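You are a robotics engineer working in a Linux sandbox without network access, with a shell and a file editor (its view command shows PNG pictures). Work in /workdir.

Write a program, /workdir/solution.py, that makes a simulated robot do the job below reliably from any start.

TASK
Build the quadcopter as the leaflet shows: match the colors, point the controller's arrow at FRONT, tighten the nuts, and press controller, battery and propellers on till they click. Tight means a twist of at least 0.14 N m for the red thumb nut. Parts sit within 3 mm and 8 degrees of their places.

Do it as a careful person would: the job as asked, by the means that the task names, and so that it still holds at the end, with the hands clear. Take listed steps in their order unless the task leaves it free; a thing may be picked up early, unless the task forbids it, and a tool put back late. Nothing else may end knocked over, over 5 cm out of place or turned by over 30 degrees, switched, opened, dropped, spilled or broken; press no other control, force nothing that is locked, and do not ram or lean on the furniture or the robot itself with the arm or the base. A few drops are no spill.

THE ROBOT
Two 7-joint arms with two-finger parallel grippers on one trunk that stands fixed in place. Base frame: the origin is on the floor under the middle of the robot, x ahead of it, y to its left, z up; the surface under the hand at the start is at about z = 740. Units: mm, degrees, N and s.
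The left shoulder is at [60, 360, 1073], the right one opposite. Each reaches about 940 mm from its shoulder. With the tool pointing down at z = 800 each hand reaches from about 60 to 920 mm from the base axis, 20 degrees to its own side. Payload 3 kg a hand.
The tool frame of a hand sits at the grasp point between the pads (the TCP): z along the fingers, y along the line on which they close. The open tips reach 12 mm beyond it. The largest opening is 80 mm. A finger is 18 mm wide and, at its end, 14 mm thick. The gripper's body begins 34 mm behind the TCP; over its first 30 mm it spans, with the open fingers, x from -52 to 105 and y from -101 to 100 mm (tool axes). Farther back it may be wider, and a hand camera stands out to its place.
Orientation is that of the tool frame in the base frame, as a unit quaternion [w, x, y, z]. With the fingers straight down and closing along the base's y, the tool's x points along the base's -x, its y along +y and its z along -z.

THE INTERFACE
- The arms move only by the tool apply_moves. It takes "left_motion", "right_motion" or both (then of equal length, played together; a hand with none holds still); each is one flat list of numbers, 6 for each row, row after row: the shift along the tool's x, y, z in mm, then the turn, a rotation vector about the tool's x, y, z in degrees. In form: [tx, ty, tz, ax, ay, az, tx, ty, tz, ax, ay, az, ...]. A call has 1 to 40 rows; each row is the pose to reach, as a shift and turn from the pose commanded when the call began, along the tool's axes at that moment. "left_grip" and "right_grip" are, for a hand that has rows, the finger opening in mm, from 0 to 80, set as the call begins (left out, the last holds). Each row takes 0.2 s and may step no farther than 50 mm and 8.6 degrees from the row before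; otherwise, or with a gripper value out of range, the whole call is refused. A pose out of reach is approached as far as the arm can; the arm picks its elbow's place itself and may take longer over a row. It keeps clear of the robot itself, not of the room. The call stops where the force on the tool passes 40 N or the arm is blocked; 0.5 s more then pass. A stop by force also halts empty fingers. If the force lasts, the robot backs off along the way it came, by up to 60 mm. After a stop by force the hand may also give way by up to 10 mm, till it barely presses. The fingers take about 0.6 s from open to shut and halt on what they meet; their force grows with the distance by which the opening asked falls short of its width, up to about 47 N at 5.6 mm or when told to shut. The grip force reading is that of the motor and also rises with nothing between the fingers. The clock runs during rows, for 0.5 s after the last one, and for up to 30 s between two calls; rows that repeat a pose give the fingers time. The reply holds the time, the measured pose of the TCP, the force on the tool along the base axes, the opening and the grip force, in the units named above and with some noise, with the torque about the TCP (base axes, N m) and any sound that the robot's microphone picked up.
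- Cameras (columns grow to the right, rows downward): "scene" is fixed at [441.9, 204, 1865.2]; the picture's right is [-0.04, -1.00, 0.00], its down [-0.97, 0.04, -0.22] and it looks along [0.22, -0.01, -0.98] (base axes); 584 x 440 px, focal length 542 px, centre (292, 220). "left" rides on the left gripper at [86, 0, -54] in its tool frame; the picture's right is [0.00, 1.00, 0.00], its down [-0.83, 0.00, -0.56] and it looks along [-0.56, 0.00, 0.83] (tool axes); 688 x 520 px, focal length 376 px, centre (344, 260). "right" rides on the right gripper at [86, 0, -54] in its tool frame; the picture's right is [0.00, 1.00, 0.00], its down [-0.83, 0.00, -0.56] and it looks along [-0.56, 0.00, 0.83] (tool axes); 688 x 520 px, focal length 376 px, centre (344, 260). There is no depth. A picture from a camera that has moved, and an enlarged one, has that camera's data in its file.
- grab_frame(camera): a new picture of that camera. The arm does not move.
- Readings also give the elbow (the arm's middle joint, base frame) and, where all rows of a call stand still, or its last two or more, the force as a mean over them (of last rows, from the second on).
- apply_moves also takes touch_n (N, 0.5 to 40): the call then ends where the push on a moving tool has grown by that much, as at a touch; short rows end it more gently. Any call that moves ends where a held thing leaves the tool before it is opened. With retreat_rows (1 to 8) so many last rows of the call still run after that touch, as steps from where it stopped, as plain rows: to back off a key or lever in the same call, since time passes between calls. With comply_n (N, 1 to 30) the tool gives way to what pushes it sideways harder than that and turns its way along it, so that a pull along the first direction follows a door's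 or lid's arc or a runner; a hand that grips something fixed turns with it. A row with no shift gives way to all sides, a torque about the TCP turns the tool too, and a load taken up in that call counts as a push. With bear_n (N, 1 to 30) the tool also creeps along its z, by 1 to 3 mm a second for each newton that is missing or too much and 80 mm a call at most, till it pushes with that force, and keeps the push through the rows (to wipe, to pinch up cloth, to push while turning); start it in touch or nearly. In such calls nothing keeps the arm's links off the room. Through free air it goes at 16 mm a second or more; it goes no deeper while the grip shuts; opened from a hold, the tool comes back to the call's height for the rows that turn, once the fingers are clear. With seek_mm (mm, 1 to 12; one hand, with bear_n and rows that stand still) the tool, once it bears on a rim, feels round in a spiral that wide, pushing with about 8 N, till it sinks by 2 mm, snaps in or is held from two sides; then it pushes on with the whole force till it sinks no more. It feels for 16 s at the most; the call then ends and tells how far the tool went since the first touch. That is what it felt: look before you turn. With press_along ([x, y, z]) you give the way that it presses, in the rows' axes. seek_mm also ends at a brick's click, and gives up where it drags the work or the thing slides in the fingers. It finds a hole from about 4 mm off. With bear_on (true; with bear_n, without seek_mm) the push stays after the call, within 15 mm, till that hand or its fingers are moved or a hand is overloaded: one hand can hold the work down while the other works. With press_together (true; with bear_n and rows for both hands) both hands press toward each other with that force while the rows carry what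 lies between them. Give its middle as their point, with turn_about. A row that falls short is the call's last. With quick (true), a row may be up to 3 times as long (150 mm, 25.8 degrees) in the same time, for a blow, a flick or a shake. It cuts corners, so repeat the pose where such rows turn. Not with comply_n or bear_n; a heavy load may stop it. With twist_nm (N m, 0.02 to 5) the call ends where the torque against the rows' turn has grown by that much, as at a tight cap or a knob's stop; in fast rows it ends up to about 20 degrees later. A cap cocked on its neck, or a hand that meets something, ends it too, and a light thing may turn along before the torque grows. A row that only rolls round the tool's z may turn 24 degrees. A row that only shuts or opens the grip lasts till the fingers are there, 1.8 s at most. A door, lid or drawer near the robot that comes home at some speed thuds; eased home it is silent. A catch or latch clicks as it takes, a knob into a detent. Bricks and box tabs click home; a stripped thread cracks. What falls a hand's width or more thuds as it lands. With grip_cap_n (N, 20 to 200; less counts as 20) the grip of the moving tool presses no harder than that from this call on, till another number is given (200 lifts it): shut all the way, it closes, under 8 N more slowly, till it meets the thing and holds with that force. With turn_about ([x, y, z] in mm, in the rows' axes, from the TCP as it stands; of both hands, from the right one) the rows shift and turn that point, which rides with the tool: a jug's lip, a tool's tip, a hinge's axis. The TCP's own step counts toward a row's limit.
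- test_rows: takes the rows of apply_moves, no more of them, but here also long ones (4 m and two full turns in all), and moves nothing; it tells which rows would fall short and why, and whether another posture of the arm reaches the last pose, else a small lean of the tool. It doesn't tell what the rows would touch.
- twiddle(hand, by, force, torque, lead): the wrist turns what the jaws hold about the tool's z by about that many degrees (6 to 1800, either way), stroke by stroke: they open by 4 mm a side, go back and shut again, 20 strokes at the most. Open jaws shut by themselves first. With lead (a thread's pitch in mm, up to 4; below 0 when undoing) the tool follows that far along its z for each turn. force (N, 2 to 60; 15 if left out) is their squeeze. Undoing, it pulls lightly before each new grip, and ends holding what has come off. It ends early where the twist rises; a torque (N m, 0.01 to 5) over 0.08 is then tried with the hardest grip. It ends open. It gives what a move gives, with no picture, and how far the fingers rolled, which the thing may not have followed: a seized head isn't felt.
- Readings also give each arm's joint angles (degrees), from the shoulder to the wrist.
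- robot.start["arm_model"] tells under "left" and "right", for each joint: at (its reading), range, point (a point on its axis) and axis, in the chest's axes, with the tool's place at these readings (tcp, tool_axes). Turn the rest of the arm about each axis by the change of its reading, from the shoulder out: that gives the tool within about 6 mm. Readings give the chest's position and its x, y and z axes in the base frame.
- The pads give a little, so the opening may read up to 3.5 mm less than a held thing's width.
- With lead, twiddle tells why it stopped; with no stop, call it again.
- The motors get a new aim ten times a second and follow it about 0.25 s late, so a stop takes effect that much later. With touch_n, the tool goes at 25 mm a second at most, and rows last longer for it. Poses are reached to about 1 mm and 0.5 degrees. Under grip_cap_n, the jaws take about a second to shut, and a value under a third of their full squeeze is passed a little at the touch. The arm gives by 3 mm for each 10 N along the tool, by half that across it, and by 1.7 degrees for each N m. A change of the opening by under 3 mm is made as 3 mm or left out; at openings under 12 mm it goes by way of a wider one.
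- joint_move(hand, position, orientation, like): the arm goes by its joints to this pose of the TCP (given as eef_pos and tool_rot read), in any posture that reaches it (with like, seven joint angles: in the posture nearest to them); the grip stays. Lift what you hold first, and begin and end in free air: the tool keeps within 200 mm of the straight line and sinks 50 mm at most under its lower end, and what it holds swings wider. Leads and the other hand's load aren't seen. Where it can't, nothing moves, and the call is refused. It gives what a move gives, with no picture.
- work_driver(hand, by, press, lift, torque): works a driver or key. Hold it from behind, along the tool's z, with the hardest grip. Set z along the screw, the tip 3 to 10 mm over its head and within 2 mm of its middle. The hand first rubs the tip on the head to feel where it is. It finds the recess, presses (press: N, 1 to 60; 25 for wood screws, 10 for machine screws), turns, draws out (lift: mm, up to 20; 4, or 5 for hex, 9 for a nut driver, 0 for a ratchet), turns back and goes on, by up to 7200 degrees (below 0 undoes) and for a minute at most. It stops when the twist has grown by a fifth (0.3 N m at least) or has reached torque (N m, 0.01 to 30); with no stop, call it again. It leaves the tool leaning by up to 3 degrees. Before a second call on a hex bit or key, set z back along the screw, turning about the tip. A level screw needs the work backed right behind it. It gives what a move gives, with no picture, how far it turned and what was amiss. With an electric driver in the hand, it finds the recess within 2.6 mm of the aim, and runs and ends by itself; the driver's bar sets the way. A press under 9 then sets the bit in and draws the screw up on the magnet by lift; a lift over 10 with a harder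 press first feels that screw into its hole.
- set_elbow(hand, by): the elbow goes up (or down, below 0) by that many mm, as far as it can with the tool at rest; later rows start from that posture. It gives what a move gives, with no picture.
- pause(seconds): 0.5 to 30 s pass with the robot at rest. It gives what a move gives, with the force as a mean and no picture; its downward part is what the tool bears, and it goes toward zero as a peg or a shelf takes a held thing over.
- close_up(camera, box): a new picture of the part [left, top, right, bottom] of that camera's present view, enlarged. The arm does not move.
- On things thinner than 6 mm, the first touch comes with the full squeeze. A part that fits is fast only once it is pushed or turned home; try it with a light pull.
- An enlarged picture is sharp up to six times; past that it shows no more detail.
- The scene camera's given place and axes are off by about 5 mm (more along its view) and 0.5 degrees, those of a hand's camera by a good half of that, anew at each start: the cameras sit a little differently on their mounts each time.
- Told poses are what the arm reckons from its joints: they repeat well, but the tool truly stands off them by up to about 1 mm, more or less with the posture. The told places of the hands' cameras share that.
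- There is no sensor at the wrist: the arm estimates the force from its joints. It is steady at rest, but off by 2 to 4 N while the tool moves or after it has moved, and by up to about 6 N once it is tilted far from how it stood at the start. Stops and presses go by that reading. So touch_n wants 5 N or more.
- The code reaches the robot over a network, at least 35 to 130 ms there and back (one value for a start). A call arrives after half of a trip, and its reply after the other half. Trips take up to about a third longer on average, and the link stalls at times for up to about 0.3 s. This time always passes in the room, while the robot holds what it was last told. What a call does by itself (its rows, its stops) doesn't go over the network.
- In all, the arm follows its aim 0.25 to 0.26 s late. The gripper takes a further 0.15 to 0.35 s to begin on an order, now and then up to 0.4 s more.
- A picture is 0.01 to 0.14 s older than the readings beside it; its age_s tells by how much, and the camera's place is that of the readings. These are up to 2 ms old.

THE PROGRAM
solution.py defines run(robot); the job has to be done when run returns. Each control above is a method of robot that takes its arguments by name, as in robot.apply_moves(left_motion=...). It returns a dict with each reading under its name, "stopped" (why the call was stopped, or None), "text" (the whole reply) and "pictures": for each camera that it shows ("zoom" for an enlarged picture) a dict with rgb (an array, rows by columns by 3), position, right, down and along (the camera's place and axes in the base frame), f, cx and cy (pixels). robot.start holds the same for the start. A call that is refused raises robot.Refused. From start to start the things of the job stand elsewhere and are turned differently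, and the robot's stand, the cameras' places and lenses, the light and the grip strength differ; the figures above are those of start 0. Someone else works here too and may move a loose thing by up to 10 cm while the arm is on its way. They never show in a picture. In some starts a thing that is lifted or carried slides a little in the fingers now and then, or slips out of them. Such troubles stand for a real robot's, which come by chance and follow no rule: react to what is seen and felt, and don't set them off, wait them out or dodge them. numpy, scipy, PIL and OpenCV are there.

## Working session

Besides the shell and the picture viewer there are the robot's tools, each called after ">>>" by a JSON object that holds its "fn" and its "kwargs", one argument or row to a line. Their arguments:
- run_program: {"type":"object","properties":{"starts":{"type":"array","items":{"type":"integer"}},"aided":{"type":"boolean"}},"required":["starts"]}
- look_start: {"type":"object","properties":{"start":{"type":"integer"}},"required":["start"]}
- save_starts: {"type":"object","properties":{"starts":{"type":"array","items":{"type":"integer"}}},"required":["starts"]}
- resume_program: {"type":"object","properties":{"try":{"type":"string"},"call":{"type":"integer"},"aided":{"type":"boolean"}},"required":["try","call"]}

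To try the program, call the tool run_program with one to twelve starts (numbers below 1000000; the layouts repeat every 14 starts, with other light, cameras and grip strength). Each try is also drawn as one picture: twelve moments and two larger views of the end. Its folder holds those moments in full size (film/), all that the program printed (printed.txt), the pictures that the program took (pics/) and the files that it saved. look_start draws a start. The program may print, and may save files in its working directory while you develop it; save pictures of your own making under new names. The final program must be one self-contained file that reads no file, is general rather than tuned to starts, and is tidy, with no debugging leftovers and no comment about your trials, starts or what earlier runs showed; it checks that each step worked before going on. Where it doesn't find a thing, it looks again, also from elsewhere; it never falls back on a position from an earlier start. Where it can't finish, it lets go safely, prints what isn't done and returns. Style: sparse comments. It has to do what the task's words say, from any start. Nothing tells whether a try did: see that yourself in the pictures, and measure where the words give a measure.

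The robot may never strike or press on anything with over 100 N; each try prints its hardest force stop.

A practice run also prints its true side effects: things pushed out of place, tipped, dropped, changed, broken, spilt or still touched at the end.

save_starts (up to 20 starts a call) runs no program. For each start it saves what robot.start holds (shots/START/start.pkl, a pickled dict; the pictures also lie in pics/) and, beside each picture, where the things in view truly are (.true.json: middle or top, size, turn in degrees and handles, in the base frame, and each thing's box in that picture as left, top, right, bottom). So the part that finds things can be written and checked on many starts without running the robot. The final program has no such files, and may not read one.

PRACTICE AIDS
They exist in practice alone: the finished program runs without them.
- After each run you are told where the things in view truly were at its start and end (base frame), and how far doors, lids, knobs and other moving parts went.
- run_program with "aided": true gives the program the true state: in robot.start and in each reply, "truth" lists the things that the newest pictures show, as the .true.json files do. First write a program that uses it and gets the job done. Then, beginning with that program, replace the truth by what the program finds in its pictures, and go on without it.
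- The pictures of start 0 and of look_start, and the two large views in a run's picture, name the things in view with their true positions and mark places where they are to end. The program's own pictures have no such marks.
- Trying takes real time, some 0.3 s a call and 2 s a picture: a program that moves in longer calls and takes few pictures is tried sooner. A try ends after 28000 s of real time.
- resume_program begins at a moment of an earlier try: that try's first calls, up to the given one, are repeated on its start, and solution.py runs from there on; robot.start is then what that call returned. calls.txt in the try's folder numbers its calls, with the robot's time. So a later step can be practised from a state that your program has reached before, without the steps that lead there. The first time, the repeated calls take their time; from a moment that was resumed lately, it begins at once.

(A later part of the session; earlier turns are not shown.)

>>> {"fn": "run_program", "kwargs": {
  "starts": [71,73,74,77,79,80,81,83]
}}

```text
start 71: the program ran to its end; ended at 1692 s after 1047 calls; force stops 3, the hardest at 42 N; side effects: none; picture: runs/028_start71/film.png
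truly, at the start (base frame, mm): quadcopter belly plate middle [661.0, 19.0, 773.0], turned -63.0 degrees; orange motor arm middle [750.0, 407.0, 775.0], turned 27.0 degrees; deck spacer middle [612.0, 300.0, 758.0], turned 121.0 degrees; blue motor arm middle [768.0, 314.0, 777.0], turned 0.0 degrees; deck spacer middle [687.0, 236.0, 758.0], turned -46.0 degrees; orange motor arm middle [731.0, 153.0, 764.0], turned 28.0 degrees; deck spacer middle [607.0, 355.0, 758.0], turned -64.0 degrees; blue motor arm middle [768.0, 256.0, 777.0], turned 0.0 degrees; deck spacer middle [669.0, 268.0, 758.0], turned -81.0 degrees; battery deck middle [627.0, -247.0, 754.0], turned -163.0 degrees; orange propeller middle [785.0, -316.0, 757.0], turned -1.0 degrees; red thumb nut middle [680.0, -403.0, 758.0], turned -91.0 degrees; blue propeller middle [787.0, -258.0, 757.0], turned -1.0 degrees; red thumb nut middle [679.0, -453.0, 758.0], turned -91.0 degrees; orange propeller middle [784.0, -374.0, 757.0], turned -1.0 degrees; red thumb nut middle [626.0, -402.0, 758.0], turned -91.0 degrees
truly, at the end (base frame, mm): quadcopter belly plate middle [645.0, 1.0, 773.0], turned -90.0 degrees; orange motor arm middle [697.0, -50.0, 770.0], turned -44.0 degrees; deck spacer middle [613.0, -31.0, 782.0], turned 104.0 degrees; blue motor arm middle [697.0, 54.0, 770.0], turned 45.0 degrees; deck spacer middle [613.0, 33.0, 782.0], turned 4.0 degrees; orange motor arm middle [592.0, 52.0, 770.0], turned 138.0 degrees; deck spacer middle [677.0, -31.0, 782.0], turned 170.0 degrees; blue motor arm middle [593.0, -51.0, 770.0], turned -135.0 degrees; deck spacer middle [677.0, 34.0, 782.0], turned 142.0 degrees; battery deck middle [646.0, 1.0, 798.0], turned 90.0 degrees; orange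 propeller middle [562.0, 80.0, 799.0], turned 140.0 degrees; red thumb nut middle [613.0, 33.0, 805.0], turned 121.0 degrees; blue propeller middle [727.0, 83.0, 799.0], turned -135.0 degrees; red thumb nut middle [677.0, 33.0, 805.0], turned 63.0 degrees; orange propeller middle [727.0, -79.0, 799.0], turned -45.0 degrees; red thumb nut middle [677.0, -31.0, 805.0], turned 151.0 degrees
Trouble: the fingers met something on their way to the nut
The quadcopter is built.

start 73: the program ran to its end; ended at 2033 s after 1265 calls; force stops 0; side effects: none; picture: runs/028_start73/film.png
truly, at the start (base frame, mm): quadcopter belly plate middle [746.0, 103.0, 773.0], turned -179.0 degrees; orange motor arm middle [827.0, 509.0, 763.0], turned 99.0 degrees; deck spacer middle [646.0, 413.0, 758.0], turned 88.0 degrees; blue motor arm middle [768.0, 414.0, 777.0], turned 0.0 degrees; deck spacer middle [687.0, 387.0, 758.0], turned -33.0 degrees; orange motor arm middle [854.0, 268.0, 760.0], turned -127.0 degrees; deck spacer middle [671.0, 529.0, 750.0], turned 78.0 degrees; blue motor arm middle [768.0, 356.0, 777.0], turned 0.0 degrees; deck spacer middle [613.0, 485.0, 758.0], turned -33.0 degrees; battery deck middle [635.0, -160.0, 754.0], turned -88.0 degrees; orange propeller middle [767.0, -207.0, 757.0], turned 2.0 degrees; red thumb nut middle [665.0, -299.0, 758.0], turned -88.0 degrees; blue propeller middle [765.0, -149.0, 757.0], turned 2.0 degrees; red thumb nut middle [667.0, -349.0, 758.0], turned -88.0 degrees; orange propeller middle [768.0, -265.0, 757.0], turned 2.0 degrees; red thumb nut middle [611.0, -301.0, 758.0], turned -88.0 degrees
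truly, at the end (base frame, mm): quadcopter belly plate middle [621.0, 22.0, 773.0], turned -90.0 degrees; orange motor arm middle [568.0, 73.0, 770.0], turned 138.0 degrees; deck spacer middle [590.0, -10.0, 782.0], turned -139.0 degrees; blue motor arm middle [673.0, 74.0, 770.0], turned 44.0 degrees; deck spacer middle [590.0, 54.0, 782.0], turned 27.0 degrees; orange motor arm middle [672.0, -31.0, 770.0], turned -47.0 degrees; deck spacer middle [653.0, 54.0, 782.0], turned -164.0 degrees; blue motor arm middle [570.0, -31.0, 770.0], turned -133.0 degrees; deck spacer middle [653.0, -10.0, 782.0], turned 57.0 degrees; battery deck middle [621.0, 22.0, 798.0], turned 90.0 degrees; orange propeller middle [700.0, -61.0, 799.0], turned -48.0 degrees; red thumb nut middle [653.0, -10.0, 805.0], turned 49.0 degrees; blue propeller middle [542.0, -61.0, 799.0], turned -134.0 degrees; red thumb nut middle [589.0, -10.0, 805.0], turned 37.0 degrees; orange propeller middle [537.0, 101.0, 799.0], turned 139.0 degrees; red thumb nut middle [589.0, 54.0, 805.0], turned 14.0 degrees
Trouble: the right hand was stopped: it fell short
Trouble: the right hand was stopped: it fell short
Trouble: the right hand was stopped: it fell short
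Trouble: the left hand was stopped: stopped in row 8 (left hand): the held thing left the tool; the commanded pose is now the measured one
The quadcopter is built.

start 74: the program ran to its end; ended at 2587 s after 1540 calls; force stops 0; side effects: none; picture: runs/028_start74/film.png
truly, at the start (base frame, mm): quadcopter belly plate middle [694.0, 144.0, 773.0], turned 141.0 degrees; orange motor arm middle [761.0, 465.0, 777.0], turned -2.0 degrees; deck spacer middle [696.0, 540.0, 750.0], turned -30.0 degrees; blue motor arm middle [638.0, 357.0, 768.0], turned 178.0 degrees; deck spacer middle [799.0, 551.0, 750.0], turned 160.0 degrees; orange motor arm middle [867.0, 343.0, 760.0], turned 109.0 degrees; deck spacer middle [833.0, 546.0, 750.0], turned -75.0 degrees; blue motor arm middle [579.0, 518.0, 758.0], turned -73.0 degrees; deck spacer middle [675.0, 466.0, 758.0], turned 58.0 degrees; battery deck middle [653.0, -159.0, 754.0], turned -87.0 degrees; orange propeller middle [785.0, -203.0, 757.0], turned 3.0 degrees; red thumb nut middle [686.0, -297.0, 758.0], turned -87.0 degrees; blue propeller middle [782.0, -145.0, 757.0], turned 3.0 degrees; red thumb nut middle [704.0, -343.0, 758.0], turned 24.0 degrees; orange propeller middle [788.0, -261.0, 757.0], turned 3.0 degrees; red thumb nut middle [632.0, -300.0, 758.0], turned -87.0 degrees
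truly, at the end (base frame, mm): quadcopter belly plate middle [646.0, 10.0, 773.0], turned -92.0 degrees; orange motor arm middle [695.0, -44.0, 770.0], turned -48.0 degrees; blue motor arm middle [699.0, 62.0, 770.0], turned 45.0 degrees; orange motor arm middle [595.0, 62.0, 770.0], turned 135.0 degrees; blue motor arm middle [592.0, -40.0, 770.0], turned -138.0 degrees; battery deck middle [646.0, 10.0, 798.0], turned 88.0 degrees; orange propeller middle [723.0, -75.0, 799.0], turned 131.0 degrees; red thumb nut middle [677.0, -23.0, 805.0], turned 45.0 degrees; red thumb nut middle [613.0, -21.0, 805.0], turned 13.0 degrees; red thumb nut middle [679.0, 41.0, 805.0], turned -39.0 degrees; blue propeller middle [791.0, -319.0, 757.0], turned 3.0 degrees; yellow flight battery middle [646.0, 10.0, 807.0], turned -91.0 degrees; arm kit board middle [706.0, 380.0, 756.0], turned -92.0 degrees
Trouble: the right hand was stopped: it fell short
Trouble: the spacer is not in the fingers as it should be
Trouble: no way was found to take the blue propeller
Trouble: no way was found to take the blue propeller
Trouble: no way was found to take the blue propeller
Trouble: no way was found to take the blue propeller
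Trouble: no way was found to take the blue propeller
Trouble: no way was found to take the blue propeller
Trouble: no way was found to take the blue propeller
Trouble: no way was found to take the blue propeller
Trouble: no way was found to take the blue propeller
Trouble: no way was found to take the blue propeller
Trouble: no way was found to take the blue propeller
Not done: blue propeller

start 77: the program ran to its end; ended at 1856 s after 1154 calls; force stops 1, the hardest at 46 N; side effects: none; picture: runs/028_start77/film.png
truly, at the start (base frame, mm): quadcopter belly plate middle [664.0, -97.0, 773.0], turned -139.0 degrees; orange motor arm middle [778.0, 316.0, 777.0], turned -3.0 degrees; deck spacer middle [562.0, 300.0, 750.0], turned -163.0 degrees; blue motor arm middle [776.0, 258.0, 777.0], turned -3.0 degrees; deck spacer middle [680.0, 211.0, 758.0], turned 84.0 degrees; orange motor arm middle [806.0, 30.0, 753.0], turned -1.0 degrees; deck spacer middle [694.0, 398.0, 750.0], turned -53.0 degrees; blue motor arm middle [806.0, 185.0, 766.0], turned 174.0 degrees; deck spacer middle [765.0, 396.0, 750.0], turned -126.0 degrees; battery deck middle [662.0, -318.0, 754.0], turned -87.0 degrees; orange propeller middle [794.0, -363.0, 757.0], turned 3.0 degrees; red thumb nut middle [694.0, -457.0, 758.0], turned -87.0 degrees; blue propeller middle [791.0, -305.0, 757.0], turned 3.0 degrees; red thumb nut middle [697.0, -507.0, 758.0], turned -87.0 degrees; orange propeller middle [790.0, -409.0, 755.0], turned 14.0 degrees; red thumb nut middle [640.0, -459.0, 758.0], turned -87.0 degrees
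truly, at the end (base frame, mm): quadcopter belly plate middle [647.0, -13.0, 773.0], turned -94.0 degrees; orange motor arm middle [696.0, -68.0, 770.0], turned -47.0 degrees; blue motor arm middle [591.0, -63.0, 770.0], turned -138.0 degrees; deck spacer middle [681.0, 16.0, 782.0], turned 70.0 degrees; orange motor arm middle [598.0, 42.0, 770.0], turned 132.0 degrees; deck spacer middle [617.0, 21.0, 782.0], turned 164.0 degrees; blue motor arm middle [702.0, 35.0, 770.0], turned 41.0 degrees; deck spacer middle [612.0, -43.0, 782.0], turned 29.0 degrees; battery deck middle [647.0, -14.0, 798.0], turned 86.0 degrees; orange propeller middle [724.0, -98.0, 799.0], turned -48.0 degrees; red thumb nut middle [617.0, 21.0, 805.0], turned 92.0 degrees; blue propeller middle [560.0, -90.0, 799.0], turned 42.0 degrees; red thumb nut middle [676.0, -48.0, 805.0], turned -4.0 degrees; orange propeller middle [570.0, 72.0, 799.0], turned -48.0 degrees; red thumb nut middle [681.0, 16.0, 805.0], turned 155.0 degrees; blue propeller middle [733.0, 62.0, 799.0], turned 41.0 degrees
Trouble: the spacer is not in the fingers as it should be
Trouble: the right hand was stopped: it fell short
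The quadcopter is built.

start 79: the program ran to its end; ended at 1941 s after 1174 calls; force stops 0; side effects: none; picture: runs/028_start79/film.png
truly, at the start (base frame, mm): quadcopter belly plate middle [732.0, 44.0, 773.0], turned 5.0 degrees; orange motor arm middle [867.0, 373.0, 764.0], turned -175.0 degrees; deck spacer middle [876.0, 438.0, 746.0], turned -1.0 degrees; blue motor arm middle [818.0, 314.0, 777.0], turned 0.0 degrees; deck spacer middle [685.0, 285.0, 758.0], turned 137.0 degrees; orange motor arm middle [921.0, 180.0, 753.0], turned -82.0 degrees; deck spacer middle [787.0, 428.0, 750.0], turned 87.0 degrees; blue motor arm middle [690.0, 400.0, 768.0], turned 176.0 degrees; deck spacer middle [660.0, 353.0, 758.0], turned -90.0 degrees; battery deck middle [679.0, -252.0, 754.0], turned -94.0 degrees; orange propeller middle [805.0, -311.0, 757.0], turned -4.0 degrees; red thumb nut middle [696.0, -393.0, 758.0], turned -94.0 degrees; blue propeller middle [809.0, -253.0, 757.0], turned -4.0 degrees; red thumb nut middle [704.0, -459.0, 758.0], turned 28.0 degrees; orange propeller middle [801.0, -369.0, 757.0], turned -4.0 degrees; red thumb nut middle [642.0, -390.0, 758.0], turned -94.0 degrees
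truly, at the end (base frame, mm): quadcopter belly plate middle [694.0, 2.0, 773.0], turned -95.0 degrees; orange motor arm middle [742.0, -53.0, 770.0], turned -48.0 degrees; deck spacer middle [723.0, -33.0, 782.0], turned -130.0 degrees; blue motor arm middle [638.0, -46.0, 770.0], turned -140.0 degrees; deck spacer middle [728.0, 31.0, 782.0], turned -72.0 degrees; orange motor arm middle [646.0, 57.0, 770.0], turned 132.0 degrees; deck spacer middle [659.0, -28.0, 782.0], turned -109.0 degrees; blue motor arm middle [749.0, 50.0, 770.0], turned 42.0 degrees; deck spacer middle [664.0, 36.0, 782.0], turned 104.0 degrees; battery deck middle [693.0, 1.0, 798.0], turned 85.0 degrees; orange propeller middle [770.0, -84.0, 799.0], turned -49.0 degrees; red thumb nut middle [729.0, 31.0, 805.0], turned 25.0 degrees; blue propeller middle [607.0, -73.0, 799.0], turned -139.0 degrees; red thumb nut middle [665.0, 36.0, 805.0], turned -157.0 degrees; orange propeller middle [618.0, 88.0, 799.0], turned 132.0 degrees; red thumb nut middle [723.0, -33.0, 805.0], turned 162.0 degrees
The quadcopter is built.

start 80: the program ran to its end; ended at 1286 s after 756 calls; force stops 0; side effects: none; picture: runs/028_start80/film.png
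truly, at the start (base frame, mm): quadcopter belly plate middle [745.0, -13.0, 773.0], turned -58.0 degrees; orange motor arm middle [741.0, 419.0, 763.0], turned 69.0 degrees; deck spacer middle [870.0, 443.0, 750.0], turned -178.0 degrees; blue motor arm middle [789.0, 263.0, 777.0], turned 78.0 degrees; deck spacer middle [866.0, 345.0, 758.0], turned 150.0 degrees; orange motor arm middle [800.0, 99.0, 753.0], turned 21.0 degrees; deck spacer middle [729.0, 312.0, 758.0], turned 113.0 degrees; blue motor arm middle [630.0, 223.0, 759.0], turned -13.0 degrees; deck spacer middle [685.0, 385.0, 758.0], turned -44.0 degrees; battery deck middle [655.0, -233.0, 754.0], turned 127.0 degrees; orange propeller middle [826.0, -283.0, 757.0], turned 5.0 degrees; red thumb nut middle [730.0, -381.0, 758.0], turned -85.0 degrees; blue propeller middle [821.0, -226.0, 757.0], turned 5.0 degrees; red thumb nut middle [752.0, -421.0, 758.0], turned 76.0 degrees; orange propeller middle [831.0, -341.0, 757.0], turned 5.0 degrees; red thumb nut middle [676.0, -386.0, 758.0], turned -85.0 degrees
truly, at the end (base frame, mm): quadcopter belly plate middle [689.0, -18.0, 773.0], turned -91.0 degrees; orange motor arm middle [638.0, 35.0, 770.0], turned 134.0 degrees; blue motor arm middle [741.0, 34.0, 770.0], turned 45.0 degrees; orange motor arm middle [741.0, -69.0, 770.0], turned -44.0 degrees; blue motor arm middle [637.0, -69.0, 770.0], turned -135.0 degrees; battery deck middle [689.0, -18.0, 798.0], turned 89.0 degrees; orange propeller middle [826.0, -283.0, 757.0], turned 5.0 degrees; red thumb nut middle [657.0, 15.0, 811.0], turned 90.0 degrees; blue propeller middle [821.0, -226.0, 757.0], turned 5.0 degrees; red thumb nut middle [721.0, 14.0, 811.0], turned -158.0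 degrees; orange propeller middle [831.0, -341.0, 757.0], turned 5.0 degrees; red thumb nut middle [690.0, -265.0, 758.0], turned 96.0 degrees; blue propeller middle [835.0, -399.0, 757.0], turned 5.0 degrees; red thumb nut middle [656.0, -49.0, 811.0], turned 112.0 degrees; yellow flight battery middle [699.0, -326.0, 760.0], turned -85.0 degrees; propeller kit board middle [760.0, -318.0, 746.0], turned -85.0 degrees
Trouble: the nut slipped out of the fingers
Trouble: no way was found to take the nut
Trouble: no way was found to take the nut
Trouble: no way was found to take the nut
Trouble: no way was found to take the nut
Trouble: no way was found to take the nut
Trouble: no way was found to take the nut
Not done: nut, nut, nut, nut, battery, blue propeller, orange propeller, blue propeller, orange propeller

start 81: the program ran to its end; ended at 2214 s after 1309 calls; force stops 0; side effects: none; picture: runs/028_start81/film.png
truly, at the start (base frame, mm): quadcopter belly plate middle [736.0, 9.0, 773.0], turned -72.0 degrees; orange motor arm middle [828.0, 499.0, 758.0], turned -99.0 degrees; deck spacer middle [680.0, 464.0, 758.0], turned 112.0 degrees; blue motor arm middle [856.0, 373.0, 766.0], turned -167.0 degrees; deck spacer middle [741.0, 498.0, 750.0], turned 150.0 degrees; orange motor arm middle [815.0, 147.0, 760.0], turned 98.0 degrees; deck spacer middle [728.0, 419.0, 758.0], turned 113.0 degrees; blue motor arm middle [818.0, 306.0, 777.0], turned 0.0 degrees; deck spacer middle [660.0, 365.0, 758.0], turned 19.0 degrees; battery deck middle [683.0, -206.0, 754.0], turned -88.0 degrees; orange propeller middle [815.0, -253.0, 757.0], turned 2.0 degrees; red thumb nut middle [714.0, -346.0, 758.0], turned -88.0 degrees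; blue propeller middle [813.0, -195.0, 757.0], turned 2.0 degrees; red thumb nut middle [715.0, -395.0, 758.0], turned -88.0 degrees; orange propeller middle [817.0, -311.0, 757.0], turned 2.0 degrees; red thumb nut middle [660.0, -347.0, 758.0], turned -88.0 degrees
truly, at the end (base frame, mm): quadcopter belly plate middle [694.0, 3.0, 773.0], turned -93.0 degrees; orange motor arm middle [643.0, 56.0, 770.0], turned 134.0 degrees; deck spacer middle [727.0, 33.0, 782.0], turned -146.0 degrees; blue motor arm middle [640.0, -47.0, 770.0], turned -138.0 degrees; deck spacer middle [663.0, 36.0, 782.0], turned 8.0 degrees; orange motor arm middle [743.0, -52.0, 770.0], turned -48.0 degrees; deck spacer middle [661.0, -28.0, 782.0], turned -140.0 degrees; blue motor arm middle [749.0, 51.0, 770.0], turned 41.0 degrees; battery deck middle [694.0, 3.0, 798.0], turned -92.0 degrees; orange propeller middle [615.0, 86.0, 799.0], turned 135.0 degrees; red thumb nut middle [727.0, 33.0, 805.0], turned 30.0 degrees; blue propeller middle [609.0, -75.0, 799.0], turned -138.0 degrees; red thumb nut middle [663.0, 36.0, 805.0], turned -171.0 degrees; orange propeller middle [771.0, -83.0, 799.0], turned -49.0 degrees; red thumb nut middle [660.0, -28.0, 805.0], turned 139.0 degrees; blue propeller middle [780.0, 79.0, 799.0], turned -138.0 degrees
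Trouble: the spacer slipped out of the fingers
Trouble: the battery slipped out of the fingers
Trouble: the blue propeller slipped out of the fingers
The quadcopter is built.

start 83: the program ran to its end; ended at 1803 s after 1106 calls; force stops 0; side effects: none; picture: runs/028_start83/film.png
truly, at the start (base frame, mm): quadcopter belly plate middle [747.0, 77.0, 773.0], turned -87.0 degrees; orange motor arm middle [815.0, 457.0, 768.0], turned -87.0 degrees; deck spacer middle [681.0, 467.0, 758.0], turned -60.0 degrees; blue motor arm middle [738.0, 560.0, 760.0], turned -7.0 degrees; deck spacer middle [676.0, 342.0, 758.0], turned -158.0 degrees; orange motor arm middle [840.0, 233.0, 756.0], turned 77.0 degrees; deck spacer middle [627.0, 544.0, 750.0], turned -58.0 degrees; blue motor arm middle [768.0, 356.0, 777.0], turned 0.0 degrees; deck spacer middle [616.0, 368.0, 758.0], turned -117.0 degrees; battery deck middle [628.0, -144.0, 754.0], turned -93.0 degrees; orange propeller middle [756.0, -201.0, 757.0], turned -3.0 degrees; red thumb nut middle [648.0, -285.0, 758.0], turned -93.0 degrees; blue propeller middle [758.0, -143.0, 757.0], turned -3.0 degrees; red thumb nut middle [645.0, -335.0, 758.0], turned -93.0 degrees; orange propeller middle [753.0, -258.0, 757.0], turned -3.0 degrees; red thumb nut middle [594.0, -282.0, 758.0], turned -93.0 degrees
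truly, at the end (base frame, mm): quadcopter belly plate middle [635.0, 27.0, 773.0], turned -91.0 degrees; orange motor arm middle [687.0, -25.0, 770.0], turned -44.0 degrees; deck spacer middle [603.0, 59.0, 782.0], turned 7.0 degrees; blue motor arm middle [686.0, 80.0, 770.0], turned 47.0 degrees; deck spacer middle [603.0, -5.0, 782.0], turned -167.0 degrees; orange motor arm middle [582.0, 79.0, 770.0], turned 137.0 degrees; deck spacer middle [667.0, 59.0, 782.0], turned -106.0 degrees; blue motor arm middle [584.0, -25.0, 770.0], turned -133.0 degrees; battery deck middle [635.0, 27.0, 798.0], turned 90.0 degrees; orange propeller middle [552.0, 107.0, 799.0], turned -43.0 degrees; red thumb nut middle [603.0, -5.0, 805.0], turned 121.0 degrees; blue propeller middle [715.0, 110.0, 799.0], turned -132.0 degrees; red thumb nut middle [667.0, -5.0, 805.0], turned 12.0 degrees; orange propeller middle [717.0, -54.0, 799.0], turned 136.0 degrees; red thumb nut middle [668.0, 59.0, 805.0], turned -9.0 degrees; blue propeller middle [556.0, -56.0, 799.0], turned -133.0 degrees
Trouble: the left hand was stopped: stopped in row 7 (left hand): the held thing left the tool; the commanded pose is now the measured one
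The quadcopter is built.
```

```bash
cd /workdir && ls && ls runs | tail -20 && wc -l src/*.py
```

```text
base0.py
build.py
dev.py
dev.txt
ed.py
fing0.pkl
fing1.pkl
models0.py
mont.py
mounts.pkl
mounts2.pkl
o1.txt
o2.txt
off.py
pics
res.py
runs
shots
solution.py
src
src_v1
src_v2
src_v3
src_v4
start0
sv.py
t1.py
t10.py
t11.py
t12.py
t13.py
t14.py
t15.py
t16.py
t17.py
t18.py
t19.py
t2.py
t20.py
t22.py
t23.py
t24.py
t25.py
t26.py
t27.py
t28.py
t29.py
t2b.py
t3.py
t30.py
t31.py
t32.py
t33.py
t34.py
t35.py
t36.py
t4.py
t5.py
t6.py
t7.py
t8.py
t9.py
tab.py
v
x
025_start50
025_start51
025_start53
026_start33
027_start56
027_start58
027_start62
027_start63
027_start64
027_start65
027_start67
027_start68
028_start71
028_start73
028_start74
028_start77
028_start79
028_start80
028_start81
028_start83
    83 src/a_geom.py
   136 src/b_shape.py
   166 src/c_models.py
   256 src/d_vision.py
   322 src/e_detect.py
   235 src/f_robot.py
   277 src/g_plan.py
   240 src/h_scene.py
   426 src/i_job.py
  2141 total
```

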